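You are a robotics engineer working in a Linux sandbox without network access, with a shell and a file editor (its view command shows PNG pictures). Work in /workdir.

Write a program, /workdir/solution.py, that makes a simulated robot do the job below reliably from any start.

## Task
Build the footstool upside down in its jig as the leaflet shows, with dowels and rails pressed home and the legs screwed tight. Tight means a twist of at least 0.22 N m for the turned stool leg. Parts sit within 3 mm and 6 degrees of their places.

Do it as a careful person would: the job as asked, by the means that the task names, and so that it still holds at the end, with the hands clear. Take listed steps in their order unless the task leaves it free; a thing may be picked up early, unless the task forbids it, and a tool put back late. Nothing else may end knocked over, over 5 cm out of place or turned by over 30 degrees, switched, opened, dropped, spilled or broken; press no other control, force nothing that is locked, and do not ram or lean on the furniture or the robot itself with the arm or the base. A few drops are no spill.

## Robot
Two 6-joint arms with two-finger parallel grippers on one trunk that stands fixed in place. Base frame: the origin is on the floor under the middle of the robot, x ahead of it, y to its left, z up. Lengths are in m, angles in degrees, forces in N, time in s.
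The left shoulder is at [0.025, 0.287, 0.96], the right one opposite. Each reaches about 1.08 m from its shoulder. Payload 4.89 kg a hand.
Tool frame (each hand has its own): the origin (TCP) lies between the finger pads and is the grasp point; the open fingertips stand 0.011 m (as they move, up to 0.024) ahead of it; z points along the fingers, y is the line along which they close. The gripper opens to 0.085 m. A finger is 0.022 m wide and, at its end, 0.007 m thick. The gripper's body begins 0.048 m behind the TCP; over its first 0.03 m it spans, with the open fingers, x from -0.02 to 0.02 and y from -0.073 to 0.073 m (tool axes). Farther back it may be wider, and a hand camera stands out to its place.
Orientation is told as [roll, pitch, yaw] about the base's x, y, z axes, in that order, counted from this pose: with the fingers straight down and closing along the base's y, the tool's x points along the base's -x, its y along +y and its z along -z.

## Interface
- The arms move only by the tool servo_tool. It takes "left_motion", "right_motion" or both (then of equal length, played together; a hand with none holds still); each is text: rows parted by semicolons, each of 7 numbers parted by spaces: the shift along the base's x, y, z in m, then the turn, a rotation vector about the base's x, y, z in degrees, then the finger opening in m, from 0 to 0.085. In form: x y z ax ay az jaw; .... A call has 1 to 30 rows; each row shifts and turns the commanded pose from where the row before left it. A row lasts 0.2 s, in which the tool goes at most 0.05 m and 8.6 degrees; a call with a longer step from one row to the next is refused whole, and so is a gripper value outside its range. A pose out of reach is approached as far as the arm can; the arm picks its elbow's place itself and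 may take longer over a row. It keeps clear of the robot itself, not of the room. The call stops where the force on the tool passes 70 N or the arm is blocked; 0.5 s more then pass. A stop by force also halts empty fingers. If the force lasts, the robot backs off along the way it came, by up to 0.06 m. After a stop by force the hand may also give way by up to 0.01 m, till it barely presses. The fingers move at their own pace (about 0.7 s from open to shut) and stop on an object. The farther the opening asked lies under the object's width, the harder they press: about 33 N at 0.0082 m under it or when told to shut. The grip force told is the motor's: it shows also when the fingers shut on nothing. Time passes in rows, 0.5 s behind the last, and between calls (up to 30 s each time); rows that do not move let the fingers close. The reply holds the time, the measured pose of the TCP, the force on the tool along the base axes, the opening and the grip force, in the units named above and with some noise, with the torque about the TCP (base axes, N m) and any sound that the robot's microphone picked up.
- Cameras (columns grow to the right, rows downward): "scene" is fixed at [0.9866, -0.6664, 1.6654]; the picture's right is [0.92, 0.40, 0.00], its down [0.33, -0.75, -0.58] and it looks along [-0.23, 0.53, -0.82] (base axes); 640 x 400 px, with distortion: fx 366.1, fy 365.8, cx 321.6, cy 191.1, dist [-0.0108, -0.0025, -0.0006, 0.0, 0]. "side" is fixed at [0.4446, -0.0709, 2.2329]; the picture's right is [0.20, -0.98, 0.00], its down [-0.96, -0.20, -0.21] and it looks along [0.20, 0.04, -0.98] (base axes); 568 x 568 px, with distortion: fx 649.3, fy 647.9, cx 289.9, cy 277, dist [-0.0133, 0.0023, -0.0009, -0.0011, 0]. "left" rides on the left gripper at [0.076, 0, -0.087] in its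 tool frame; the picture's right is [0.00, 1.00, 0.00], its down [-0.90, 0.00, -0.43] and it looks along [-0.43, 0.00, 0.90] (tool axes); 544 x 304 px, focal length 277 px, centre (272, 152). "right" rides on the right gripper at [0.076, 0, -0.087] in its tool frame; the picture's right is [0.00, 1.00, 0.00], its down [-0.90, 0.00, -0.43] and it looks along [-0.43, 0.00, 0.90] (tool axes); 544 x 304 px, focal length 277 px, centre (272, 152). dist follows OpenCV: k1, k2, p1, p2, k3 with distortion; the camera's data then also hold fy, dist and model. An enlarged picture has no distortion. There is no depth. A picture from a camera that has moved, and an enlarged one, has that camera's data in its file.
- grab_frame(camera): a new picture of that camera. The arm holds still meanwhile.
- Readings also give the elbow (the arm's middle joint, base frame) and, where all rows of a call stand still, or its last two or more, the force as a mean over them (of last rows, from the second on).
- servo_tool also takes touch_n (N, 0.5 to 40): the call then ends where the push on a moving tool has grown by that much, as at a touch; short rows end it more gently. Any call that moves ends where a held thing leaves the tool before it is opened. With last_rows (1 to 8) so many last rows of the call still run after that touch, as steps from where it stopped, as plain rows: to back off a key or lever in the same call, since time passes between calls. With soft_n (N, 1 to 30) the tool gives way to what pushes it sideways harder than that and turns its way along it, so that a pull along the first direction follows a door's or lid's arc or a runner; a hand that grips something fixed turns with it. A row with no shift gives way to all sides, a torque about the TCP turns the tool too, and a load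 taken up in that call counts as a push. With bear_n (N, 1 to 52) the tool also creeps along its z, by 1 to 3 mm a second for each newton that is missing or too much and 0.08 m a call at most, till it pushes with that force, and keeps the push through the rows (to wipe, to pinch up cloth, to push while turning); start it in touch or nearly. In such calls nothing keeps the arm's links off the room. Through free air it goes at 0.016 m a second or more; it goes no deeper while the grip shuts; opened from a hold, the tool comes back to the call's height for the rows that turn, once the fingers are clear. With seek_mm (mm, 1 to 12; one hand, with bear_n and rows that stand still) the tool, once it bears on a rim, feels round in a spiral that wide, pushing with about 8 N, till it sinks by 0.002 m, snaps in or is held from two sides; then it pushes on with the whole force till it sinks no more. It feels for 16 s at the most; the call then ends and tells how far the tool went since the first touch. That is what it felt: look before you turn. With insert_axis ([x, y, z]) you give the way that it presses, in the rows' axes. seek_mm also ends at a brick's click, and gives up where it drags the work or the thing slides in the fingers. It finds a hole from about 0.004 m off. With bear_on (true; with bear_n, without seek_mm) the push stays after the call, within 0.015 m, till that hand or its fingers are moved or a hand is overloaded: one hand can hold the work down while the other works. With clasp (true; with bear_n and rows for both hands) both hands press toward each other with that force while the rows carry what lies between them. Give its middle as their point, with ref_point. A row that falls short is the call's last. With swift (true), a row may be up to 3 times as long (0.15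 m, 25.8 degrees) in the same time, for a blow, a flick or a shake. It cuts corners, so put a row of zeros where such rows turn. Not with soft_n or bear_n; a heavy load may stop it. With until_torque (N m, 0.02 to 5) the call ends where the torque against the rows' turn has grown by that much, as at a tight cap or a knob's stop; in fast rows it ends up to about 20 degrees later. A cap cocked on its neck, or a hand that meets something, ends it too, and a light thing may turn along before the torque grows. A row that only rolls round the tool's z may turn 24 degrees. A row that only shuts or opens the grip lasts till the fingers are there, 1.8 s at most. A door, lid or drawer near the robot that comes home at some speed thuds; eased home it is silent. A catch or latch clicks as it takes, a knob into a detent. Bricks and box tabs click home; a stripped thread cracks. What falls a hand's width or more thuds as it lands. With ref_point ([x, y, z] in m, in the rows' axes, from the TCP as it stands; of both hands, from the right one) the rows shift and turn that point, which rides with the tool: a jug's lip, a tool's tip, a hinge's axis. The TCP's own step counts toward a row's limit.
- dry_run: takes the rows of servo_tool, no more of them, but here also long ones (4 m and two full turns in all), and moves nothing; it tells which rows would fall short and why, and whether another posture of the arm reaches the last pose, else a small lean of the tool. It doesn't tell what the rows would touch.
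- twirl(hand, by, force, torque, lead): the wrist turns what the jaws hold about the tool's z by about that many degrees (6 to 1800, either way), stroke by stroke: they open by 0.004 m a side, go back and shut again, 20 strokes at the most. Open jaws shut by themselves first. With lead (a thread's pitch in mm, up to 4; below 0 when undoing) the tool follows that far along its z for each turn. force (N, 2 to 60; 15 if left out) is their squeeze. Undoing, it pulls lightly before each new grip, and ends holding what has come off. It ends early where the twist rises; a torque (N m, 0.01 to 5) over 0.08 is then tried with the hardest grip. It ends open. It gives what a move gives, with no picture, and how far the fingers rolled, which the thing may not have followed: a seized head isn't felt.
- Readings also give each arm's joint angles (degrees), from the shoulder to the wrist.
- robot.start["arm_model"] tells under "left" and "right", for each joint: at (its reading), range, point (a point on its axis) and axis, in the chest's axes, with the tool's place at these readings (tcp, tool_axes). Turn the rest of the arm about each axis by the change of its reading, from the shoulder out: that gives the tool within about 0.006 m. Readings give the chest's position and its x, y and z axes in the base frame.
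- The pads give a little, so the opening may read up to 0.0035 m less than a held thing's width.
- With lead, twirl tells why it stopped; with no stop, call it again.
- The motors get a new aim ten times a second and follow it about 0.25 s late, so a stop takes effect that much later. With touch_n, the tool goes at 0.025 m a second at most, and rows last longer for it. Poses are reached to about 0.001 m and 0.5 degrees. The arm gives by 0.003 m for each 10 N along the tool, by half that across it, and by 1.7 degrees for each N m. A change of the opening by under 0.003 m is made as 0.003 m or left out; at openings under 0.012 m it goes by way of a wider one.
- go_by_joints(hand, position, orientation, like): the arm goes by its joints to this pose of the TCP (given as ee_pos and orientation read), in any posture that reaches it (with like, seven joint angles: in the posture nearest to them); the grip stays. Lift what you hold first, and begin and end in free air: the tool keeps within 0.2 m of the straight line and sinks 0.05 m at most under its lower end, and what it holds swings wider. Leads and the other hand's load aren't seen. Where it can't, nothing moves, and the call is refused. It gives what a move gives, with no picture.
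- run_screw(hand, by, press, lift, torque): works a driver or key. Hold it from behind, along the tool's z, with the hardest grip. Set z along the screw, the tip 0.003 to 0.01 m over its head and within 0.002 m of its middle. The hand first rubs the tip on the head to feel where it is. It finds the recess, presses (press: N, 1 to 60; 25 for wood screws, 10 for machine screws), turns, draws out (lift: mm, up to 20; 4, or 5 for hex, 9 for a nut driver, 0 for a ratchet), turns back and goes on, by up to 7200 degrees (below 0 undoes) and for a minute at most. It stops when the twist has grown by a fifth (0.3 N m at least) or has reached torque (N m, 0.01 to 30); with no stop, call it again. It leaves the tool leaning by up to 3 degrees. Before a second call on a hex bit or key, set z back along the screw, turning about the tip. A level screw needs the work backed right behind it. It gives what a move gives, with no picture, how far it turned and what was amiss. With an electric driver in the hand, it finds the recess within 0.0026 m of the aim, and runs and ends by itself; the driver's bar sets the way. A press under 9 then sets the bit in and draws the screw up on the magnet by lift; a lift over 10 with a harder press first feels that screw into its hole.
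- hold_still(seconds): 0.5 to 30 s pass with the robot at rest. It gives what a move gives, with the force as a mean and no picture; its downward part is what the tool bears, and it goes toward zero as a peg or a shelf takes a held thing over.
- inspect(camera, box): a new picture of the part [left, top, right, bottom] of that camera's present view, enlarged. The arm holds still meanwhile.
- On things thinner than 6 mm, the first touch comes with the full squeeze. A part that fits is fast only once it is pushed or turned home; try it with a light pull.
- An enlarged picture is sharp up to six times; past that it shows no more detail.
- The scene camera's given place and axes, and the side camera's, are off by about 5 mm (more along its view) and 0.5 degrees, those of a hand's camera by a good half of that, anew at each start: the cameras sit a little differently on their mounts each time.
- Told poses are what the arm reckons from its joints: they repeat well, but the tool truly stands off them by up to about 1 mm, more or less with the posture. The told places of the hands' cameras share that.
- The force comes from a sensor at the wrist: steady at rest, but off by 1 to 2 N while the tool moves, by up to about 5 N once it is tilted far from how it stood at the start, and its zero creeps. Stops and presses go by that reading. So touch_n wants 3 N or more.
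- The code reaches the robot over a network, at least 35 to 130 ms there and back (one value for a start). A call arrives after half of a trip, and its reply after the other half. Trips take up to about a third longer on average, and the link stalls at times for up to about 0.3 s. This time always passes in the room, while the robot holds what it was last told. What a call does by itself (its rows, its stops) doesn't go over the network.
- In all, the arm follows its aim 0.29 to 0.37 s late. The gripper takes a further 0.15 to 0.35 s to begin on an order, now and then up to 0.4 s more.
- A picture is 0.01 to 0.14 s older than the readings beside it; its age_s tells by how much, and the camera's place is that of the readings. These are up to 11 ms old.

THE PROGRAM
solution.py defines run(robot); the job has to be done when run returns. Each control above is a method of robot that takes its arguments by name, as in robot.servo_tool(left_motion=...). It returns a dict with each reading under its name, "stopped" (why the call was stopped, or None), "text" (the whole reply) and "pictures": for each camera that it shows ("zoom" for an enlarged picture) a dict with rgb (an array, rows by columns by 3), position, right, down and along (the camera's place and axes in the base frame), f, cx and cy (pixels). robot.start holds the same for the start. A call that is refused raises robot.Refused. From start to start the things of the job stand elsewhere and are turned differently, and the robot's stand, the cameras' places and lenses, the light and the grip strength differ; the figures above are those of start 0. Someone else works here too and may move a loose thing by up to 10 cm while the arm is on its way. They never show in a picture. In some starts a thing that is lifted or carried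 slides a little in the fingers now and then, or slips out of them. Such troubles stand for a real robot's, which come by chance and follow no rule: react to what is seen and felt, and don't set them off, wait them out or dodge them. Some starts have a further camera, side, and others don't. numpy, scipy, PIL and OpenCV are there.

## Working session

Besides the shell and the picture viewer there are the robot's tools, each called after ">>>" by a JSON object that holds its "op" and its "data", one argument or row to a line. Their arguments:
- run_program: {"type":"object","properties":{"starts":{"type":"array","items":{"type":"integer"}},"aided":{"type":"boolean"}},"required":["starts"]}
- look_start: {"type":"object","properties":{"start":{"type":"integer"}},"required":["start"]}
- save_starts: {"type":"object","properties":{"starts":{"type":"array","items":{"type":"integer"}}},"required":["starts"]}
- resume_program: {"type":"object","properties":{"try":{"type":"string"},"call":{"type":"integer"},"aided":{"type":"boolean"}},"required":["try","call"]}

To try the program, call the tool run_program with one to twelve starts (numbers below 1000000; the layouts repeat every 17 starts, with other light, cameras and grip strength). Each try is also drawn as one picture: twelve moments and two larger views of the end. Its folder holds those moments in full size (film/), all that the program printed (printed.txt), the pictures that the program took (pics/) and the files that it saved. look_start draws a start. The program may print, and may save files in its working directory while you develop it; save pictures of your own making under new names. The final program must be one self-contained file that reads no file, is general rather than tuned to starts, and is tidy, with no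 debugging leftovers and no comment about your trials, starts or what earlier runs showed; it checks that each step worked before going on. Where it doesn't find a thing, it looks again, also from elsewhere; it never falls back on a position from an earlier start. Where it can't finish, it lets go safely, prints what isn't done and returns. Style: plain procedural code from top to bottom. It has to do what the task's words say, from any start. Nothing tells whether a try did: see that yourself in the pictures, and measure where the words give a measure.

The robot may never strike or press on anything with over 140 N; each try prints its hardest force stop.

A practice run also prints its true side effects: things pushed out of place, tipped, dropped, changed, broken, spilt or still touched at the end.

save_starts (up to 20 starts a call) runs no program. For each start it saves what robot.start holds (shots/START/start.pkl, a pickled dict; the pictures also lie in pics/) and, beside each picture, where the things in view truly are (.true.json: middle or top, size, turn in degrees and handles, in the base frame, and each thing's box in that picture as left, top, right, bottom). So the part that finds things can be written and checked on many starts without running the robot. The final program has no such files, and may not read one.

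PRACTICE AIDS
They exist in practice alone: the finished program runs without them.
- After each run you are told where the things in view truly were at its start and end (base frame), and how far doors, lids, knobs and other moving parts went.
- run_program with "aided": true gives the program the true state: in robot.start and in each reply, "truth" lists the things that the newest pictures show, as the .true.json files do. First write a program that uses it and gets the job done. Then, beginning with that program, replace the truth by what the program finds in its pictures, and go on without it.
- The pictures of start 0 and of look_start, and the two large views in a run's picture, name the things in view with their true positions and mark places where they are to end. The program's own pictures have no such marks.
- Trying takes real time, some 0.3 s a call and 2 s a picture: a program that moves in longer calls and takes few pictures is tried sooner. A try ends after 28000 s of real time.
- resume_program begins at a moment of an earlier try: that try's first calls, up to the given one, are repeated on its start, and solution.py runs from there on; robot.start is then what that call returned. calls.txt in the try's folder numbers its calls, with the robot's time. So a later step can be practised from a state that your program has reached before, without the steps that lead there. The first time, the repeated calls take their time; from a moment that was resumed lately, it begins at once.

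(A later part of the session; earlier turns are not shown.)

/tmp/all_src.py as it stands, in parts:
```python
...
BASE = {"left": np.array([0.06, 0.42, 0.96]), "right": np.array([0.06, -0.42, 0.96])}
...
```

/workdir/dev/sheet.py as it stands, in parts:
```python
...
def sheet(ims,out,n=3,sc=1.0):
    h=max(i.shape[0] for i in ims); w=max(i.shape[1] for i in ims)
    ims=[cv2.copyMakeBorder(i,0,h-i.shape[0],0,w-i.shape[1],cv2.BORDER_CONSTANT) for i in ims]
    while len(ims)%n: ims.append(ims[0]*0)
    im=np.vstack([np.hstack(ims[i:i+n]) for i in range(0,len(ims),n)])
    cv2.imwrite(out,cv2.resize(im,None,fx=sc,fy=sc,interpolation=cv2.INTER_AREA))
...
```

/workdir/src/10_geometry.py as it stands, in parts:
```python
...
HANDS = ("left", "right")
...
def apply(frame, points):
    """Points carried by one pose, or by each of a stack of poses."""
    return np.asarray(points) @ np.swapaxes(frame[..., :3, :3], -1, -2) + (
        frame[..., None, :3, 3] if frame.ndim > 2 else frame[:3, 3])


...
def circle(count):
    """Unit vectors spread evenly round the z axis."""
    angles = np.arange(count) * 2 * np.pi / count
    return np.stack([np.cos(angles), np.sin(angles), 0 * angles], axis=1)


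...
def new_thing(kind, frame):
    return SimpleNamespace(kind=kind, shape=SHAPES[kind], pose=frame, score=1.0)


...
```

```bash
cd /workdir; cat src/30_views.py src/40_fitting.py
```

```text
# ---------------------------------------------------------------- pictures

def camera_pose(view):
    return view.correction @ view.told @ job.mount[view.hand]


def project(view, points):
    """Pixels and depths of points."""
    local = apply(inverse(camera_pose(view)), points)
    depth = np.maximum(local[..., 2], 1e-4)
    return view.focal * local[..., :2] / depth[..., None] + view.centre, depth


def sample(image, pixels):
    """The image's values at pixels; zero outside it."""
    flat = np.resize(pixels.astype(np.float32), (pixels.size // 2048 + 1, 1024, 2))
    values = cv2.remap(image, flat, None, cv2.INTER_LINEAR).reshape(-1, *image.shape[2:])
    return values[:pixels.size // 2].reshape(pixels.shape[:-1] + image.shape[2:])


def read_picture(hand, picture):
    """A view: the picture's tones, slopes and warmth of colour, and how far off the robot covers it."""
    told = np.eye(4)
    told[:3, :3] = Rotation.from_matrix(np.column_stack([picture[k] for k in ("right", "down", "along")])).as_matrix()
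    told[:3, 3] = tool_now(hand)[:3, 3] - apply(told, inverse(CAMERA)[:3, 3])
    rgb = cv2.GaussianBlur(picture["rgb"].astype(np.float32), (0, 0), 0.7)
    view = SimpleNamespace(hand=hand, told=told, correction=np.eye(4), focal=picture["f"],
                           centre=np.array([picture["cx"], picture["cy"]]) - 0.5)
    view.tones = np.log(rgb + 40)
    level = cv2.GaussianBlur(rgb.mean(axis=2), (0, 0), 1.5)[..., None] + 40
    view.slopes = [cv2.Sobel(rgb, cv2.CV_32F, k, 1 - k, scale=1 / 8) / level for k in (1, 0)]
    view.robot = np.full(rgb.shape[:2], 9.0, dtype=np.float32)
    centres, radii = map(np.concatenate, zip(*map(robot_balls, HANDS)))
    depths = project(view, centres)[1]
    for k in np.argsort(-depths):
        if depths[k] > radii[k] + 0.012:
            rim = unit(np.cross(centres[k] - told[:3, 3], circle(12) @ told[:3, :3].T))
            outline = project(view, centres[k] + rim * (1.1 * radii[k] + 0.0015))[0]
            cv2.fillConvexPoly(view.robot, np.int32(np.clip(outline, -5000, 5000)), float(depths[k] - radii[k]))
    view.warmth = np.log((rgb[..., 0] + 4) / (rgb[..., 2] + 4))
    view.seen = view.robot > 8
    sort_colours(view)
    return view


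def sort_colours(view):
    """Three masks: where the view is free of the robot, where it shows bare bench and where wood."""
    warmth = view.warmth - job.bench_warmth[view.hand]
    view.masks = np.float32(np.dstack([view.seen, view.seen & (warmth < 0.22), view.seen & (warmth > 0.46)]))


def look(hand, target=None, radius=0.0):
    """A new view from a hand's camera; with a target, enlarged to a ball of that radius round it."""
    if target is None:
        return read_picture(hand, job.robot.grab_frame(camera=hand)["pictures"][hand])
    plain = job.robot.start["pictures"][hand]
    size = np.array(plain["rgb"].shape[1::-1], dtype=float)
    local = apply(inverse(tool_now(hand) @ CAMERA @ job.mount[hand]), target)
    middle = plain["f"] * local[:2] / local[2] + (plain["cx"], plain["cy"])
    half = size / 2 * np.clip(plain["f"] * radius / local[2] / (size[1] / 2), 1 / 6, 1)
    middle = np.clip(middle, half, size - half)
    reply = job.robot.inspect(camera=hand, box=[*(middle - half).tolist(), *(middle + half).tolist()])
    return read_picture(hand, reply["pictures"]["zoom"])


def park(hand):
    """Draws a hand back to its own side, short of the bench."""
    travel(hand, pose((0.45, -0.5 * MIRROR[hand], job.bench_z + 0.3)) @ FINGERS_DOWN)


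def sweep(lanes, rows):
    """Views of the bench from above: for each lane (y) and row (the camera's x, the x looked at)."""
    views = []
    for hand in HANDS:
        own = [y for y in lanes if (y > 0.03) == (hand == "left")]
        if own:
            park(OTHER[hand])
        for k, (x, looked_at, aside) in enumerate(rows):
            for y in own[::1 if k % 2 else -1]:
                eyes = [np.array([x - back, y + aside, job.bench_z + 0.41]) for back in (0, 0.04, 0.08)]
                if aim_camera(hand, eyes, (looked_at, y + aside, job.bench_z)):
                    views.append(look(hand))
    return views


# ---------------------------------------------------------------- fitting shapes to pictures

def outline(thing, eye):
    """Points and directions of those edges and contours of a thing that face the eye."""
    eye = apply(inverse(thing.pose), eye)
    points, tangents, face, other_face = thing.shape.edges.transpose(1, 0, 2)
    to_eye = unit(eye - points)
    facing = np.maximum(dot(face, to_eye), dot(other_face, to_eye)) > 0.08
    points, tangents = [points[facing]], [tangents[facing]]
    if len(thing.shape.profile):
        height, radius, outward, upward = thing.shape.profile.T[..., None]
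        toward = unit(eye * (1, 1, 0))
        share = (radius - upward * (eye[2] - height) / outward) / (length(eye[:2]) + 1e-9)
        seen = np.abs(share[:, 0]) < 0.95
        for side in (1, -1):
            out = share * toward + side * np.sqrt(np.maximum(1 - share ** 2, 0)) * np.cross(UP, toward)
            points.append((radius * out + height * UP)[seen])
            tangents.append((outward * UP - upward * out)[seen])
    return apply(thing.pose, np.vstack(points)), np.vstack(tangents) @ thing.pose[:3, :3].T


def visible_outline(thing, view, things):
    """The outline that a view shows, as points and the normals of their planes of sight."""
    eye = camera_pose(view)[:3, 3]
    points, tangents = outline(thing, eye)
    pixels, depths = project(view, points)
    normals = np.cross(unit(points - eye), tangents)
    keep = (length(normals) > 0.3) & np.all((pixels > 4) & (pixels < np.array(view.seen.shape[::-1]) - 5), axis=1)
    keep[keep] = view.robot[tuple(np.int32(pixels[keep, ::-1].T + 0.5))] > depths[keep] - 0.002
    if keep.any():
        keep[keep] = ~hidden(points[keep], eye, without(things, thing))
    return points[keep], unit(normals[keep])


def edge_matches(view, points, normals, reach):
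    """Looks across each outline point for the nearest edge in the picture.

    Gives the normals in pixels per metre, the edges' offsets in pixels and how plain they are (0 to 1)."""
    pixels, depths = project(view, points)
    across = normals @ camera_pose(view)[:3, :2]
    scale = view.focal / depths / length(across)
    across = unit(across)
    width = np.clip(reach * scale, 1.0, 12)[:, None]
    steps = np.arange(-np.ceil(2 * width.max()) - 1, np.ceil(2 * width.max()) + 1.1, 0.75)
    dx, dy = (sample(slope, pixels[:, None] + steps[:, None] * across[:, None]) for slope in view.slopes)
    nx, ny = across.T[..., None, None]
    contrast, askew = length(dx * nx + dy * ny), length(dx * ny - dy * nx)
    before, at, after = contrast[:, :-2], contrast[:, 1:-1], contrast[:, 2:]
    offsets = steps[1:-1] + 0.375 * (after - before) / np.maximum(2 * at - before - after, 1e-9)
    plain = np.maximum(at - 1.5 * askew[:, 1:-1], 0) * ((at >= before) & (at > after))
    plain = plain ** 2 / (plain ** 2 + 0.025 ** 2)
    best = np.arange(len(points)), (plain * np.exp(-0.5 * (steps[1:-1] / width) ** 2)).argmax(axis=1)
    return normals * scale[:, None], np.where(plain[best] > 0, offsets[best], 0), plain[best]


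def twist_rows(points, normals, frame):
    """How a shift and a turn in a frame's axes, about its origin, move outline points across their edges."""
    normals = normals @ frame[:3, :3]
    return np.hstack([normals, np.radians(np.cross(apply(inverse(frame), points), normals))])


def twist_of(frame):
    return np.concatenate([frame[:3, 3], turn_between(np.eye(4), frame)])


def robust_step(rows, offsets, weights, spread, drift, tolerance):
    """Least squares that shuns outliers; the unknowns, already off by drift, stay within about spread."""
    step = np.zeros(rows.shape[1])
    for _ in range(4):
        weighted = rows.T * weights / (1 + ((offsets - rows @ step) / tolerance) ** 2) ** 2
        step = np.linalg.solve(weighted @ rows + np.diag(spread ** -2.0), weighted @ offsets - drift / spread ** 2)
    return step


def best_motion(group, views, things, spread, reaches, frame):
    """The motion that puts a rigid group of things on its edges in the views.

    The spread is how far it may go along and about the frame's axes. The score tells how much of the
    outline is then seen, and the firmness the same for the direction of motion that is shown worst."""
    spread, moved = np.array(spread, dtype=float), np.eye(4)
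    others = without(things, *group)
    for reach in reaches:
        copies = [new_thing(thing.kind, frame @ moved @ inverse(frame) @ thing.pose) for thing in group]
        found = [(points, *edge_matches(view, points, normals, reach))
                 for view in views for thing in copies if in_view(view, thing)
                 for points, normals in [visible_outline(thing, view, others + copies)] if len(points)]
        if not found:
            return SimpleNamespace(motion=np.eye(4), score=0.0, firmness=0.0, evidence=0)
        points, normals, offsets, plain = map(np.concatenate, zip(*found))
        rows = twist_rows(points, normals, frame)
        step = robust_step(rows, offsets, plain, spread, twist_of(moved), np.maximum(2 * reach * length(normals), 1.2))
        moved = pose(step[:3], step[3:]) @ moved
    support = plain * np.exp(-((offsets - rows @ step) / (0.8 + 0.0005 * length(normals))) ** 4)
    shown, possible = ((rows.T * weights) @ rows + np.diag(spread ** -2.0) for weights in (support, 1))
    return SimpleNamespace(motion=frame @ moved @ inverse(frame), score=support.sum() / (len(points) + 15),
                           firmness=np.linalg.eigvals(np.linalg.solve(possible, shown)).real.min(),
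                           evidence=len(points))


def fit(thing, views, spread, reaches=(0.003, 0.002, 0.001, 0.0005), frame=None):
    """A copy of a thing, moved onto its edges. Its score falls where bare bench shows through it."""
    frame = pose(thing.pose[:3, 3]) if frame is None else frame
    result = best_motion([thing], views, job.things, spread, reaches, frame)
    fitted = new_thing(thing.kind, result.motion @ thing.pose)
    fitted.score = result.score - 2 * bench_share(fitted, views)
    fitted.firmness, fitted.evidence = result.firmness, result.evidence
    return fitted


def in_view(view, thing):
    pixel, depth = project(view, thing.pose[:3, 3])
    margin = view.focal * thing.shape.radius / depth
    return depth > 0.02 and np.all((pixel > -margin) & (pixel < np.array(view.seen.shape[::-1]) + margin))


def bench_share(thing, views):
    """How much of the room that a thing should fill shows bare bench in the views."""
    points = apply(thing.pose, thing.shape.core)
    seen, bench, _ = sum((sample(view.masks, project(view, points)[0]).sum(axis=0)
                          for view in views if in_view(view, thing)), np.zeros(3))
    return bench / (seen + 5)


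def calibrate(seat_thing, views):
    """Finds how the cameras sit on their mounts, together with the seat's pose."""
    spread = np.array([0.01, 0.01, 0.01, 0.01, 0.01, 2] + [0.005, 0.005, 0.008, 0.5, 0.5, 0.5] * 2)
    for reach in (0.006, 0.005, 0.004, 0.003, 0.002, 0.002, 0.001, 0.001, 0.0005, 0.0005):
        found = []
        for view in views:
            points, normals = visible_outline(seat_thing, view, job.things)
            if len(points):
                normals, offsets, plain = edge_matches(view, points, normals, reach)
                rows = np.zeros((len(points), 3, 6))
                rows[:, 0] = twist_rows(points, normals, seat_thing.pose)
                rows[:, 1 + HANDS.index(view.hand)] = -twist_rows(points, normals, camera_pose(view))
                found.append((rows.reshape(-1, 18), offsets, plain, np.maximum(2 * reach * length(normals), 1.2)))
        rows, offsets, plain, tolerance = map(np.concatenate, zip(*found))
        drift = np.concatenate([np.zeros(6)] + [twist_of(job.mount[hand]) for hand in HANDS])
        seat_step, *mount_steps = (pose(*step) for step in
                                   robust_step(rows, offsets, plain, spread, drift, tolerance).reshape(3, 2, 3))
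        seat_thing.pose = seat_thing.pose @ seat_step
        job.mount = {hand: job.mount[hand] @ step for hand, step in zip(HANDS, mount_steps)}
```

```bash
cd /workdir; cat src/50_finding.py; cat dev/lib.py dev/t3.py dev/t4.py dev/collect.py
```

```text
# ---------------------------------------------------------------- finding things on the bench

# The bench is mapped in cells; a map's rows run along x and its columns along y.
CELL = 0.0015
MAP_CORNER = np.array([0.45, -0.85])
MAP_SIZE = (620, 1180)

# How each kind may rest: its turn from upright, the turn after which it looks the same from above,
# and how far its pose may differ from that (along and about x, y and z).
LEVEL = (0.004, 0.004, 0.0015, 0.2, 0.2, 4)
UPRIGHT = (0.004, 0.004, 0.0015, 3, 3, 4)
LOOSE = (0.005, 0.005, 0.005, 8, 8, 8)
RESTS = {
    "seat": [((0, 0, 0), 180, LEVEL)],
    "leaflet": [((0, -60, 0), 90, (0.01, 0.01, 0.01, 0.2, 4, 2))],
    "leg holder": [((0, 0, 0), 180, LEVEL)],
    "dowel holder": [((0, 0, 0), 180, LEVEL)],
    "long rail": [((0, 0, 0), 180, UPRIGHT), ((90, 0, 0), 360, LOOSE)],
    "short rail": [((0, 0, 0), 180, UPRIGHT), ((90, 0, 0), 360, LOOSE)],
    "leg": [((0, 0, 0), 1, UPRIGHT), ((0, 91, 0), 360, LOOSE), ((180, 0, 0), 1, UPRIGHT)],
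    "block": [((0, 0, 0), 360, UPRIGHT), ((90, 0, 0), 180, LOOSE), ((-84.9, 35.2, 35.2), 360, LOOSE)],
    "dowel": [((0, 0, 0), 1, LOOSE), ((0, 90, 0), 180, LOOSE)],
}
SUPPORTS = (0, 0.011, 0.019, 0.032)


def cells(points):
    """The map's rows and columns at these places."""
    return np.clip(np.int32((points[..., :2] - MAP_CORNER) / CELL + 0.5), 0, np.array(MAP_SIZE) - 1)


def level_map(views, z):
    """What the views show at one height: where a thing could be, and the edges there, as doubled angles."""
    seen, bench, wood, first, second = np.zeros((5, *MAP_SIZE), dtype=np.float32)
    for view in views:
        camera = camera_pose(view)
        corners = (grid((0, view.seen.shape[1]), (0, view.seen.shape[0])) - view.centre) / view.focal
        rays = np.column_stack([corners, np.ones(4)]) @ camera[:3, :3].T
        reach = np.clip(rays * (camera[2, 3] - z) / np.maximum(-rays[:, 2:], 0.01), -0.6, 0.6)
        low, high = (pick(cells(camera[:3, 3] + reach), axis=0) for pick in (np.min, np.max))
        if np.all(high - low > 5):
            lens = np.array([[view.focal, 0, view.centre[0]], [0, view.focal, view.centre[1]], [0, 0, 1]])
            x, y = MAP_CORNER + low * CELL
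            to_view = lens @ inverse(camera)[:3] @ np.array([[0, CELL, x], [CELL, 0, y], [0, 0, z], [0, 0, 1]])
            tones, masks = (cv2.warpPerspective(image, to_view, (high - low)[::-1].tolist(),
                                                flags=cv2.INTER_LINEAR | cv2.WARP_INVERSE_MAP)
                            for image in (view.tones, view.masks))
            dx, dy = (cv2.Sobel(tones, cv2.CV_32F, k, 1 - k, scale=1 / 8) for k in (0, 1))
            xx, yy, xy = (cv2.transform(product, np.ones((1, 3))) for product in (dx * dx, dy * dy, dx * dy))
            masks = cv2.split(masks)
            weight = cv2.erode(masks[0], np.ones((5, 5))) / (xx + yy + 0.05 ** 2)
            for total, share in zip((seen, bench, wood, first, second), (*masks, (xx - yy) * weight, 2 * xy * weight)):
                total[low[0]:high[0], low[1]:high[1]] += share
    bare = bench > 0.3 + 0.12 * seen
    return SimpleNamespace(room=(seen > 0.9) & ~bare, bare=bare, wood=wood / (seen + 0.1),
                           edges=np.dstack([first / (seen + 1), second / (seen + 1)]))


def find_bench(views):
    """Notes the bench top's colour in each camera, how far each cell lies inside it, and its front edge."""
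    job.bench_warmth = {hand: np.median([np.percentile(view.warmth[view.seen], 20)
                                         for view in views if view.hand == hand]) for hand in HANDS}
    for view in views:
        sort_colours(view)
    bare = cv2.morphologyEx(np.uint8(level_map(views, job.bench_z).bare), cv2.MORPH_OPEN, np.ones((31, 31)))
    patches = [rim for rim in cv2.findContours(bare, cv2.RETR_EXTERNAL, cv2.CHAIN_APPROX_SIMPLE)[0]
               if cv2.contourArea(rim) * CELL ** 2 > 0.02]
    if not patches:
        raise Trouble("the bench is not to be seen")
    top = cv2.fillConvexPoly(np.zeros_like(bare), np.int32(cv2.boxPoints(cv2.minAreaRect(np.vstack(patches)))), 1)
    job.inset = cv2.distanceTransform(np.pad(top, 1), cv2.DIST_L2, 5)[1:-1, 1:-1] * CELL
    job.bench_front = MAP_CORNER[0] + CELL * np.flatnonzero(top.any(axis=1))[0]


def height_map(things):
    """How high the things stand over the bench, cell by cell."""
    heights = np.zeros(MAP_SIZE, dtype=np.float32)
    for thing in sorted(things, key=top_of):
        footprint = cv2.convexHull(cells(apply(thing.pose, thing.shape.corners))[:, ::-1].copy())
        cv2.fillConvexPoly(heights, footprint, top_of(thing) - job.bench_z)
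    return heights


def top_of(thing):
    return apply(thing.pose, thing.shape.corners)[:, 2].max()


def bottom_of(thing):
    return apply(thing.pose, thing.shape.corners)[:, 2].min()


def proposals(kind, rest, support, spots, levels, count):
    """The poses, at the given spots and resting at the support's height, whose outline shows best."""
    turn, period, _ = rest
    thing = new_thing(kind, pose(turn=turn))
    thing.pose[2, 3] = job.bench_z + support - bottom_of(thing)
    points, tangents = outline(thing, np.array([0.001, 0.002, 100.0]))
    z = points[:, 2].min() if kind == "leaflet" else np.median(points[:, 2])
    keep = (np.abs(points[:, 2] - z) < 0.008) & (np.abs(tangents[:, 2]) < 0.8)
    points, tangents = (part[keep][::keep.sum() // 50 + 1] for part in (points, tangents))
    core = apply(thing.pose, thing.shape.core)
    core = core[np.abs(core[:, 2] - z) < 0.013]
    core = core[::len(core) // 24 + 1] * (0.9, 0.9, 1)
    level, stride = levels(round(z / 0.003) * 0.003), min(1 + int(thing.shape.radius / 0.06), 2)
    middle = np.zeros(3) if kind != "leaflet" else points.mean(axis=0) * (1, 1, 0)
    spots = np.argwhere((spots & (cv2.dilate(np.uint8(level.room), np.ones((3, 3))) > 0))[::stride, ::stride]) * stride
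    places, spots = spots * CELL + MAP_CORNER, spots @ (MAP_SIZE[1], 1)
    edges = cv2.GaussianBlur(level.edges, (0, 0), 0.6 * stride).view(np.complex64)
    best, yaws = np.zeros(len(spots)), np.zeros(len(spots))

    def around(image, chosen, offsets):
        steps = np.int32(np.round(offsets[:, :2] / CELL)) @ (MAP_SIZE[1], 1)
        return image.take(spots[chosen, None] + steps, mode="clip")

    for yaw in np.arange(-period // 2, period // 2, min(np.degrees(1.6 * stride * CELL / thing.shape.radius), 15)):
        spin = pose(turn=(0, 0, yaw))
        fits = np.arange(len(spots))
        for probes in (core[::5], core):
            fits = fits[around(level.room, fits, apply(spin, probes - middle)).mean(axis=1) > 0.7]
        across = np.complex64(-(unit(apply(spin, tangents)[:, :2]) @ (1, -1j)) ** 2)
        scores = (around(edges, fits, apply(spin, points - middle)) @ across).real / len(points)
        better = scores > best[fits]
        best[fits[better]], yaws[fits[better]] = scores[better], yaw
    found = []
    while len(found) < count and len(best) and best.max() > 0.1:
        k = best.argmax()
        found.append((best[k], pose((*places[k], 0), (0, 0, yaws[k])) @ pose(-middle) @ thing.pose))
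        best[length(places - places[k]) < min(0.5 * thing.shape.radius, 0.015)] = 0
    return found


def with_fittings(thing):
    """A thing with what is fixed to it: the seat's studs and the jig's stops, or a holder's pegs."""
    fittings = []
    if thing.kind == "seat":
        fittings += [("stud", pose((x, y, STUD_HEIGHT / 2))) for x, y in STUDS]
        fittings += [("stop", pose((x, y, -0.0125))) for x, y in grid((-0.1315, 0.1315), (-0.045, 0.045))]
        fittings += [("stop", pose((x, y, -0.0125), (0, 0, 90))) for x, y in grid((-0.05, 0.05), (-0.1615, 0.1615))]
    if thing.kind == "leg holder":
        fittings += [("peg", pose((x, 0, 0.014))) for x in np.arange(-1.5, 2) * 0.068]
    return [thing] + [new_thing(kind, thing.pose @ place) for kind, place in fittings]


def overlaps(thing, things):
    """Whether a thing reaches well into one of the others."""
    def inside(a, b):
        return np.mean(distance(a, apply(b.pose, b.shape.core)) < -0.001) > 0.08
    return any(inside(thing, other) or inside(other, thing) for other in things if other.kind != "peg"
               and length(other.pose[:3, 3] - thing.pose[:3, 3]) < other.shape.radius + thing.shape.radius)


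def candidates(kind, rests, supports, lean, views, levels, area, count):
    """Things of a kind, resting in one of these ways at one of these heights, fitted to the views."""
    heights = height_map([thing for thing in job.things if thing.kind != "leg" or is_upright(thing)])
    things = []
    for rest in rests:
        spans_things = kind == "leg" and rest[2] is LOOSE
        found = []
        for support in supports if kind in PARTS else (0,):
            spots = heights < support + 0.004 if spans_things else np.abs(heights - support) < 0.003
            spots &= area & (job.inset > (0.06 if kind == "leaflet" else 0))
            if spots.any():
                found += proposals(kind, rest, support, spots, levels, count)
        for _, frame in sorted(found, key=lambda pair: -pair[0])[:2 * count]:
            things.append(settle(kind, frame, rest[2], views))
            if lean and kind in PARTS and rest is rests[0]:
                top = np.array([*frame[:2, 3], top_of(new_thing(kind, frame))])
                angle = min(np.degrees(0.012 / SHAPES[kind].radius), 28)
                things += [settle(kind, turned(frame, angle * axis, top), LOOSE, views) for axis in circle(6)]
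    return sorted(things, key=lambda thing: -thing.score)


def is_upright(thing):
    return abs(thing.pose[2, 2]) > 0.99


def settle(kind, frame, spread, views):
    """A thing fitted from a rough pose. A part that has sunk into the bench loses score."""
    thing = fit(new_thing(kind, frame), views, spread, (max(0.04 * SHAPES[kind].radius, 0.003), 0.003, 0.0015, 0.0005))
    thing.score -= (kind in PARTS) * 50 * max(job.bench_z - bottom_of(thing) - 0.002, 0)
    return thing


def identify(views, wanted, area):
    """Adds things to the model of the bench, the plainest first, till it has the wanted number of each."""
    levels = functools.lru_cache(None)(lambda z: level_map(views, z))

    def missing(kind):
        return wanted.get(kind, 0) - sum(thing.kind == kind for thing in job.things)

    for least_score, rests, supports, lean in ((0.56, 1, SUPPORTS[:1], False), (0.56, 2, SUPPORTS, False),
                                               (0.42, 3, SUPPORTS, True)):
        for kind in filter(lambda kind: missing(kind) > 0, RESTS):
            for thing in candidates(kind, RESTS[kind][:rests], supports, lean, views, levels, area, missing(kind) + 3):
                if missing(kind) > 0 and thing.score > least_score and not overlaps(thing, job.things):
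                    job.things += with_fittings(thing)


"""Loads src/*.py into this namespace for offline work."""
import glob,pickle,sys,time,os
import numpy as np, cv2
sys.path.insert(0,'/workdir/dev')
from sheet import sheet
_src=''.join(open(f).read() for f in sorted(glob.glob('/workdir/src/*.py')))
open('/tmp/all_src.py','w').write(_src)
exec(compile(_src,'/tmp/all_src.py','exec'),globals())
np.set_printoptions(precision=4,suppress=True,linewidth=160)
def rundir(n): return glob.glob(f'/workdir/runs/{int(n):03d}_*')[0]
def fresh_job():
    job.opening={h:OPEN for h in HANDS}; job.things=[]; job.heard=[]
    job.bench_z=BENCH_HEIGHT; job.bench_front=0.45; job.mount={h:np.eye(4) for h in HANDS}; job.bench_warmth={h:-0.35 for h in HANDS}
def load_views(n):
    D=pickle.load(open(f'/workdir/data/s{n}.pkl' if isinstance(n,int) else n,'rb')); fresh_job(); V=[]
    for r in D['raw']:
        job.reading=r['reading']; v=read_picture(r['hand'],r['picture']); v.rgb=r['picture']['rgb']; v.reading=r['reading']; V.append(v)
    return V,D
def draw(view,things,sc=2,occl=None,col=(0,255,0)):
    im=cv2.resize(view.rgb[:,:,::-1],None,fx=sc,fy=sc,interpolation=cv2.INTER_CUBIC)
    for t in things:
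        if not in_view(view,t): continue
        p,n=visible_outline(t,view,things if occl is None else occl)
        if not len(p): continue
        for q in (project(view,p)[0]+0.5)*sc-0.5: cv2.circle(im,tuple(np.int32(q*16+0.5).tolist()),10,col,-1,cv2.LINE_AA,4)
    return im
def ortho(view,z,img,x0=0.5,y0=-0.7,cell=0.0015,shape=(1040,540)):
    P=np.array([[view.focal,0,view.centre[0]],[0,view.focal,view.centre[1]],[0,0,1]])@inverse(camera_pose(view))[:3]
    H=P@np.array([[cell,0,x0],[0,cell,y0],[0,0,z],[0,0,1]])
    return cv2.warpPerspective(img,H,shape[::-1],flags=cv2.INTER_LINEAR|cv2.WARP_INVERSE_MAP)

def truth(D):
    t=D['start']['truth']; return t['things'] if isinstance(t,dict) else t
import sys; sys.path.insert(0,'dev')
from lib import *
NAME={'bored corner block':'block','fluted dowel':'dowel','long stool rail':'long rail','short stool rail':'short rail'}
def survey(n):
    V,D=load_views(n); t=time.time(); find_bench(V)
    levels=functools.lru_cache(None)(lambda z: level_map(V,z))
    S=candidates('seat',RESTS['seat'],(0,),False,V,levels,job.inset>0,1)[0]
    calibrate(S,V); S=fit(S,V,LEVEL); job.things=with_fittings(S)
    identify(V,{'leaflet':1,'leg holder':1,'dowel holder':1,**PARTS},job.inset>0)
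    return V,D,time.time()-t
def report(n):
    V,D,dt=survey(n); out=[f'== {n} {dt:.1f}s front {job.bench_front:.3f} seat {job.things[0].pose[:3,3]}']
    T=truth(D)
    for kind in RESTS:
        l=[]
        for th in job.things:
            if th.kind!=kind: continue
            c=th.pose[:3,3]; e=''
            ts=[t for t in T if NAME.get(t['name'])==kind]
            if kind=='block': c=apply(th.pose,np.array([0,0.004,0]))
            if ts: e='/%.1f'%(1000*min(length(c-t['centre']) for t in ts))
            tilt=np.degrees(np.arccos(th.pose[2,2]))
            l.append('%.2f%s%s'%(th.score,e,'<%.0f'%tilt if tilt>3 else ''))
        out.append(f'{kind}: '+' '.join(l)+(' MISSING' if len(l)<PARTS.get(kind,1) else ''))
    pickle.dump([(t.kind,t.pose,t.score) for t in job.things]+[job.mount],open(f'/workdir/data/m{n}.pkl','wb'))
    return out[0]+'\n   '+' | '.join(out[1:])
if __name__=='__main__':
    import multiprocessing as mp
    cv2.setNumThreads(1)
    with mp.Pool(2) as p:
        for r in p.imap(report,eval(sys.argv[1])): print(r,flush=True)
import sys; sys.path.insert(0,'dev')
from lib import *
def load_model(n):
    V,D=load_views(n); find_bench(V); M=pickle.load(open(f'data/m{n}.pkl','rb')); job.mount=M[-1]
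    job.things=[new_thing(k,p) for k,p,s in M[:-1]]; return V,D

import pickle, time
RAW=[]
_read=read_picture
def read_picture(hand,picture):
    RAW.append(dict(hand=hand,picture={k:v for k,v in picture.items()},reading={k:v for k,v in job.reading.items() if k not in('pictures','text')}))
    return _read(hand,picture)
def run(robot):
    job.robot=robot; job.reading=robot.start; job.opening={h:OPEN for h in HANDS}; job.things=[]; job.heard=[]
    job.bench_z=BENCH_HEIGHT; job.bench_front=0.45; job.mount={h:np.eye(4) for h in HANDS}
    t=time.process_time()
    try:
        sweep((-0.48,-0.27,-0.06,0.2,0.48),((0.52,0.74,-0.04),(0.76,0.74,0.06),(0.74,0.96,-0.06),(0.97,0.96,0.04)))
    finally:
        pickle.dump(dict(raw=RAW,start={k:v for k,v in robot.start.items()}),open('views.pkl','wb'))
        print(len(RAW),job.reading['t'],time.process_time()-t)
```

View /workdir/start0/pics/000_scene.png

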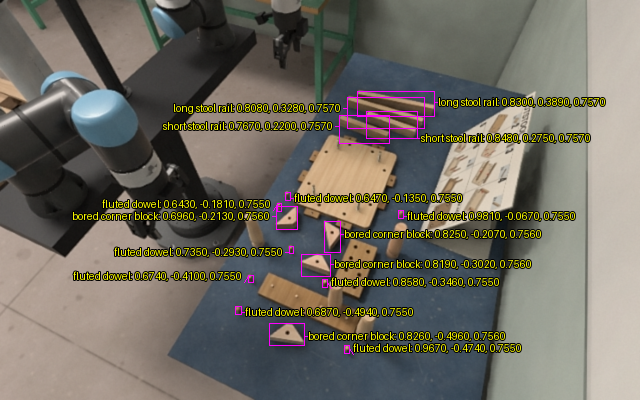

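```bash
cd /workdir; cat dev/m3.py; cat dev/base.py; cat dev/sheet.py; ls runs/010_start17 runs/010_start17/pics | head -40; head -c 1500 runs/010_start17/calls.txt
```

```text
import sys; sys.path.insert(0,'dev')
from base import *
import cv2
from scipy.optimize import least_squares
L=pickle.load(open('runs/006_start0/log.pkl','rb'))
Z=0.756
def holes(p):
    g=p['rgb'][:,:,0].astype(np.float32); out=[]
    k=int(0.02*p['f']/0.25)|1
    bg=cv2.morphologyEx(cv2.GaussianBlur(g,(0,0),0.7),cv2.MORPH_CLOSE,cv2.getStructuringElement(cv2.MORPH_ELLIPSE,(k,k)))
    m=((g<0.68*bg)&(bg>130)).astype(np.uint8)
    cs,_=cv2.findContours(m,cv2.RETR_EXTERNAL,cv2.CHAIN_APPROX_NONE)
    for c in cs:
        if len(c)<12: continue
        X=onplane(p,c[:,0].astype(float),Z); c0=X.mean(0); r=np.linalg.norm(X-c0,axis=1)
        if not(0.0038<r.mean()<0.007 and r.std()<0.0006): continue
        for it in range(2):
            a=np.linspace(0,2*np.pi,48,endpoint=False); rr=np.linspace(0.002,0.009,57)
            P=c0+np.stack([np.cos(a)[:,None]*rr,np.sin(a)[:,None]*rr,0*a[:,None]*rr],-1)
            uv=project(p,P).astype(np.float32); s=cv2.remap(g,uv[...,0],uv[...,1],cv2.INTER_LINEAR)
            d=cv2.GaussianBlur(np.gradient(s,axis=1),(7,1),1.5); j=d.argmax(1)
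            E=P[np.arange(48),j]
            f=least_squares(lambda x:np.linalg.norm(E[:,:2]-x[:2],axis=1)-x[2],[*c0[:2],0.005],loss='soft_l1',f_scale=0.0002)
            c0=np.array([*f.x[:2],Z])
        out.append(c0)
    return out
H=np.array([[a*x,b*y,0] for x,y in((.1,.07),(.04,.13)) for a in(-1,1) for b in (-1,1)])+[0.791,-0.001,Z]
obs=[]
for i in range(8):
    for c in holes(L[i]):
        d=np.linalg.norm(H-c,axis=1)
        if d.min()<0.015: obs.append((i,project(L[i],c),d.argmin()))
def corr(p,x):
    A=np.stack([p['right'],p['down'],p['along']],1)
    q=dict(p); q['position']=p['position']+A@x[:3]; B_=A@Rot.from_rotvec(x[3:6]).as_matrix()
    q['right'],q['down'],q['along']=B_.T; return q
def res(x):
    HH=(H-H.mean(0))@rv([0,0,x[8]]).T+H.mean(0)+[x[6],x[7],0]
    return np.concatenate([(project(corr(L[i],x),HH[k])-uv)/L[i]['f']*300 for i,uv,k in obs])
f=least_squares(res,np.zeros(9)); print(len(obs),f.x[:3]*1000,np.degrees(f.x[3:6]),f.x[6:],f.fun.std())
xr=pickle.load(open('dev/cal3.pkl','rb'))
L=[corr(p,f.x if p['cam']=='left' else xr) for p in L]
def plane(p,o,ex,ey,u0,u1,v0,v1,res=0.0004,gam=0.6):
    u,v=np.meshgrid(np.arange(u0,u1,res),np.arange(v0,v1,res))
    P=np.array(o)+u[...,None]*np.array(ex)+v[...,None]*np.array(ey)
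    uv=project(p,P).astype(np.float32)
    im=cv2.remap(p['rgb'][:,:,::-1],uv[...,0],uv[...,1],cv2.INTER_CUBIC); im=(255*(im/255.)**gam).astype(np.uint8)
    for a in np.arange(-0.3,0.3,0.01):
        for b in np.arange(-0.3,0.3,0.01):
            big=round(a*100)%5==0 and round(b*100)%5==0
            cv2.circle(im,(int(round((a-u0)/res)),int(round((b-v0)/res))),(4 if abs(a)+abs(b)<1e-6 else 2) if big else 1,(0,0,255) if big else (0,255,0),-1)
    return im
def tool(p,h='right'): return np.array(p['reading'][h+'_ee_pos']),ori(*p['reading'][h+'_orientation'])
if __name__=='__main__':
    from sheet import sheet
    ims=[]
    o,R=tool(L[9]); ims.append(plane(L[9],o,R[:,0],R[:,2],-0.08,0.12,-0.17,0.04))
    for i in (11,13,17):
        o,R=tool(L[i]); ims.append(plane(L[i],o,R[:,1],R[:,2],-0.085,0.085,-0.17,0.04))
    o,R=tool(L[24]); ims.append(plane(L[24],o-0.087*R[:,2],R[:,0],R[:,1],-0.08,0.12,-0.08,0.08))
    o,R=tool(L[22]); ims.append(plane(L[22],o,R[:,0],R[:,2],-0.04,0.04,-0.03,0.16))
    sheet(ims,'v/a.png',3)
    p=L[22]; u,v=np.meshgrid(np.arange(-0.03,0.03,0.0001),np.arange(-0.012,0.146,0.002))
    P=o+u[...,None]*R[:,0]+v[...,None]*R[:,2]; uv=project(p,P).astype(np.float32)
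    im=cv2.remap(p['rgb'],uv[...,0],uv[...,1],cv2.INTER_CUBIC).astype(float); s=im[...,0]-im[...,2]
    for k in range(len(v)):
        d=cv2.GaussianBlur(np.gradient(s[k])[None],(0,0),3)[0]; a,b=u[0,d.argmax()],u[0,d.argmin()]
        print('%.0f:%.1f/%.1f'%((0.1419-v[k,0])*1000,(b-a)*500,(a+b)*500),end=' ')
import numpy as np, pickle
from scipy.spatial.transform import Rotation as Rot
DOWN=np.diag([-1.,1,-1])
def rv(v): return Rot.from_rotvec(np.radians(v)).as_matrix()
def ori(roll,pitch,yaw): return Rot.from_euler('xyz',[roll,pitch,yaw],degrees=True).as_matrix()@DOWN
class B:
    def __init__(s,robot):
        s.robot=robot; s.r=robot.start; s.jaw={'left':0.085,'right':0.085}; s.log=[]
    def pose(s,h): return np.array(s.r[h+'_ee_pos']), ori(*s.r[h+'_orientation'])
    def rows(s,h,rows,**kw):
        t='; '.join(' '.join('%.5f'%v for v in r) for r in rows)
        s.r=s.robot.servo_tool(**{h+'_motion':t},**kw)
        if s.r['stopped']: print('STOP',s.r['stopped'])
        return s.r
    def go(s,h,p=None,R=None,jaw=None,step=0.04,ang=8,hold=0,**kw):
        p0,R0=s.pose(h)
        p=p0 if p is None else np.array(p,float); R=R0 if R is None else R
        if jaw is not None: s.jaw[h]=jaw
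        w=Rot.from_matrix(R@R0.T).as_rotvec(degrees=True); d=p-p0
        n=int(max(1,np.ceil(np.linalg.norm(d)/step),np.ceil(np.linalg.norm(w)/ang)))
        rows=[[*(d/n),*(w/n),s.jaw[h]]]*n+[[0]*6+[s.jaw[h]]]*hold
        for i in range(0,len(rows),30):
            s.rows(h,rows[i:i+30],**kw)
            if s.r['stopped']: break
        return s.r
    def show(s,h,tag=''):
        r=s.r; print(tag,r['t'],r[h+'_ee_pos'],r[h+'_orientation'],'F',r[h+'_force'],'T',r[h+'_wrist_torque'],'w',r[h+'_grip_width'],r[h+'_grasp_force'], '|'.join(l for l in r['text'].split('\n') if not l.startswith(('left','right','chest','t:'))))
    def pic(s,cam,box=None,tag=''):
        r=s.robot.grab_frame(camera=cam) if box is None else s.robot.inspect(camera=cam,box=[float(b) for b in box])
        p=r['pictures'][cam if box is None else 'zoom']; p['cam']=cam; p['tag']=tag
        p['reading']={k:v for k,v in s.r.items() if k not in('pictures','text')}
        s.log.append(p); return p
    def save(s): pickle.dump(s.log,open('log.pkl','wb'))
def project(p,X):
    d=np.asarray(X,float)-p['position']; z=d@p['along']
    return np.stack([p['cx']-0.5+p['f']*(d@p['right'])/z,p['cy']-0.5+p.get('fy',p['f'])*(d@p['down'])/z],-1)
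def ray(p,uv):
    uv=np.asarray(uv,float)+0.5
    return p['along']+((uv[...,:1]-p['cx'])/p['f'])*p['right']+((uv[...,1:]-p['cy'])/p.get('fy',p['f']))*p['down']
def onplane(p,uv,z):
    d=ray(p,uv); return p['position']+d*(z-p['position'][2])/d[...,2:]
import sys,pickle,cv2,numpy as np,glob
def sheet(ims,out,n=3,sc=1.0):
    h=max(i.shape[0] for i in ims); w=max(i.shape[1] for i in ims)
    ims=[cv2.copyMakeBorder(i,0,h-i.shape[0],0,w-i.shape[1],cv2.BORDER_CONSTANT) for i in ims]
    while len(ims)%n: ims.append(ims[0]*0)
    im=np.vstack([np.hstack(ims[i:i+n]) for i in range(0,len(ims),n)])
    cv2.imwrite(out,cv2.resize(im,None,fx=sc,fy=sc,interpolation=cv2.INTER_AREA))
if __name__=='__main__':
    run=glob.glob(f'/workdir/runs/{int(sys.argv[1]):03d}_*')[0]
    L=pickle.load(open(run+'/log.pkl','rb'))
    sel=eval(sys.argv[2]) if len(sys.argv)>2 else range(len(L))
    sheet([L[i]['rgb'][:,:,::-1].copy() for i in sel],'/workdir/v/a.png',int(sys.argv[3]) if len(sys.argv)>3 else 3,float(sys.argv[4]) if len(sys.argv)>4 else 1)
runs/010_start17:
calls.txt
dbg.txt
film
film.png
log.pkl
pics
printed.txt
solution.py

runs/010_start17/pics:
040_right.json
040_right.png
044_zoom.json
044_zoom.png
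137_zoom.json
137_zoom.png
1 2.9 s servo_tool
2 5.4 s servo_tool
3 7.3 s servo_tool
4 8.3 s servo_tool
5 10.6 s servo_tool
6 12.3 s servo_tool
7 16.5 s servo_tool
8 18.0 s servo_tool
9 19.1 s servo_tool
10 19.2 s inspect
11 21.7 s servo_tool
12 21.7 s inspect
13 23.8 s servo_tool
14 23.9 s inspect
15 24.0 s grab_frame
16 25.6 s servo_tool
17 29.8 s servo_tool
18 31.4 s servo_tool
19 32.5 s servo_tool
20 34.8 s servo_tool
21 36.5 s servo_tool
22 37.4 s servo_tool
23 39.3 s servo_tool
24 40.4 s servo_tool
25 41.5 s servo_tool
26 41.5 s inspect
27 43.2 s servo_tool
28 43.3 s grab_frame
29 49.4 s servo_tool
30 49.4 s grab_frame
31 50.5 s hold_still
32 52.4 s servo_tool
33 53.3 s servo_tool
34 53.3 s inspect
35 56.0 s servo_tool
36 58.1 s servo_tool
37 63.4 s servo_tool
38 65.5 s servo_tool
39 68.0 s servo_tool
40 70.6 s servo_tool
41 72.5 s servo_tool
42 77.6 s servo_tool
43 79.5 s servo_tool
44 82.0 s servo_tool
45 84.7 s servo_tool
46 86.6 s servo_tool
47 92.5 s servo_tool
48 95.5 s servo_tool
49 98.0 s servo_tool
50 100.7 s servo_tool
51 102.8 s servo_tool
52 107.9 s servo_tool
53 109.8 s servo_tool
54 112.3 s servo_tool
55 115.0 s servo_tool
56 116.8 s servo_tool
57 122.8 s servo_tool
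58 125.6 s servo_tool
59 128.0 s servo_tool
60 130.7 s servo_tool
61 132.6 s servo_tool
62 138.5 s servo_tool
63 140.4 s servo_tool
64 142.9 s servo_tool
65 145.6 s servo_tool
66 147.5 s servo_tool
67 152.6 s servo_tool
68 154.5 s servo_tool
69 157.0 s servo_tool
70 159.7 s servo_tool
71 161.9 s servo_tool
72 167.9 s serv
```

```bash
cd /workdir; cat > dev/maps.py <<'E'
import sys; sys.path.insert(0,'dev')
from lib import *
COL={'seat':(150,200,230),'stud':(0,0,0),'stop':(90,120,160),'dowel holder':(60,100,140),'leg holder':(60,100,140),'peg':(0,0,0),'leaflet':(220,220,220),'dowel':(0,0,255),'long rail':(0,160,0),'short rail':(0,220,120),'block':(255,80,0),'leg':(200,0,200)}
def mapim(things,title='',sc=800):
    im=np.full((int(0.72*sc),int(1.3*sc),3),255,np.uint8)
    def px(p): return np.int32(np.stack([(0.65-p[...,1])*sc,(1.25-p[...,0])*sc],-1)*16)
    for t in sorted(things,key=top_of):
        cv2.fillConvexPoly(im,cv2.convexHull(px(apply(t.pose,t.shape.corners))),COL[t.kind],cv2.LINE_AA,4)
    for h in HANDS:
        for r in (0.926,1.03): cv2.circle(im,tuple(px(BASE[h]).tolist()),int(r*sc*16),(180,180,180),1,cv2.LINE_AA,4)
    cv2.putText(im,title,(10,30),0,1,(0,0,0),2)
    return im
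def model(n):
    M=pickle.load(open(f'data/m{n}.pkl','rb')); return [new_thing(k,p) for k,p,s in M[:-1]]
if __name__=='__main__':
    sheet([mapim(model(n),str(n),500) for n in range(17)],'v/a.png',3)
E
python dev/maps.py
```

```text
(no output)
```

View /workdir/v/a.png

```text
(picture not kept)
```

```bash
cd /workdir; df -h . /tmp | cat; ls runs/013_start0 runs/013_start0/pics | head -30; du -sh runs; grep -n "" runs/010_start17/dbg.txt | cut -c1-230 | sed -n '1,400p' | grep -i -E "leg|twirl|stroke|tq|press" | head -30; python - <<'E'
import pickle
D=pickle.load(open('/workdir/data/s0.pkl','rb'))
print(D['start'].keys()); print(D['start']['truth'][0] if isinstance(D['start']['truth'],list) else D['start']['truth'].keys())
print({k:v for k,v in D['raw'][0]['picture'].items() if k!='rgb'})
for n in range(17):
    D=pickle.load(open(f'/workdir/data/s{n}.pkl','rb')); p=D['start']['pictures']; print(n,[(k,p[k]['rgb'].shape[:2],round(p[k]['f'],1),p[k]['cx'],p[k]['cy']) for k in ('left','right')])
E
```

```text
Filesystem      Size  Used Avail Use% Mounted on
/dev/vda        252G  2.2G   79G   3% /
/dev/vda        252G  2.2G   79G   3% /
runs/013_start0:
calls.txt
film
film.png
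pics
printed.txt
solution.py
views.pkl

runs/013_start0/pics:
000_left.json
000_left.png
000_right.json
000_right.png
000_scene.json
000_scene.png
000_side.json
000_side.png
004_left.json
004_left.png
006_left.json
006_left.png
009_left.json
009_left.png
011_left.json
011_left.png
014_left.json
014_left.png
016_left.json
016_left.png
541M	runs
26:twirl 259.0 [0.7205, -0.1009, 0.926] [0.1, 0.2, -7.3] F [0.9, -0.2, 0.7] T [0.02, 0.13, 0.0] w 0.0437 0.1 fingers rolled: 0.0|strokes: 2|stopped: the twist at the wrist rose to the torque asked for
dict_keys(['stopped', 'text', 't', 'left_ee_pos', 'left_orientation', 'left_force', 'left_wrist_torque', 'left_grip_width', 'left_grasp_force', 'left_joint angles', 'left_elbow', 'right_ee_pos', 'right_orientation', 'right_force', 'right_wrist_torque', 'right_grip_width', 'right_grasp_force', 'right_joint angles', 'right_elbow', 'chest position', 'chest axes', 'truth', 'pictures', 'arm_model'])
{'name': 'bored corner block', 'centre': [0.696, -0.213, 0.756], 'size': [0.084, 0.035, 0.031], 'yaw': -109.0, 'tilt': 0, 'foot_top_z': [0.74, 0.771]}
{'position': array([0.5199, 0.4396, 1.1501]), 'right': array([ 0.0023,  1.    , -0.004 ]), 'down': array([8.246e-01, 4.000e-04, 5.657e-01]), 'along': array([ 0.5657, -0.0046, -0.8246]), 'f': 277.2, 'cx': 272.0, 'cy': 152.0, 'age_s': 0.025}
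0 [('left', (304, 544), 277.2, 272.0, 152.0), ('right', (304, 544), 277.2, 272.0, 152.0)]
1 [('left', (304, 544), 277.2, 272.0, 152.0), ('right', (304, 544), 277.2, 272.0, 152.0)]
2 [('left', (304, 544), 277.2, 272.0, 152.0), ('right', (304, 544), 277.2, 272.0, 152.0)]
3 [('left', (304, 544), 277.2, 272.0, 152.0), ('right', (304, 544), 277.2, 272.0, 152.0)]
4 [('left', (304, 544), 277.2, 272.0, 152.0), ('right', (304, 544), 277.2, 272.0, 152.0)]
5 [('left', (304, 544), 277.2, 272.0, 152.0), ('right', (304, 544), 277.2, 272.0, 152.0)]
6 [('left', (304, 544), 277.2, 272.0, 152.0), ('right', (304, 544), 277.2, 272.0, 152.0)]
7 [('left', (304, 544), 277.2, 272.0, 152.0), ('right', (304, 544), 277.2, 272.0, 152.0)]
8 [('left', (304, 544), 277.2, 272.0, 152.0), ('right', (304, 544), 277.2, 272.0, 152.0)]
9 [('left', (304, 544), 277.2, 272.0, 152.0), ('right', (304, 544), 277.2, 272.0, 152.0)]
10 [('left', (304, 544), 277.2, 272.0, 152.0), ('right', (304, 544), 277.2, 272.0, 152.0)]
11 [('left', (304, 544), 277.2, 272.0, 152.0), ('right', (304, 544), 277.2, 272.0, 152.0)]
12 [('left', (304, 544), 277.2, 272.0, 152.0), ('right', (304, 544), 277.2, 272.0, 152.0)]
13 [('left', (304, 544), 277.2, 272.0, 152.0), ('right', (304, 544), 277.2, 272.0, 152.0)]
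14 [('left', (304, 544), 277.2, 272.0, 152.0), ('right', (304, 544), 277.2, 272.0, 152.0)]
15 [('left', (304, 544), 277.2, 272.0, 152.0), ('right', (304, 544), 277.2, 272.0, 152.0)]
16 [('left', (304, 544), 277.2, 272.0, 152.0), ('right', (304, 544), 277.2, 272.0, 152.0)]
```

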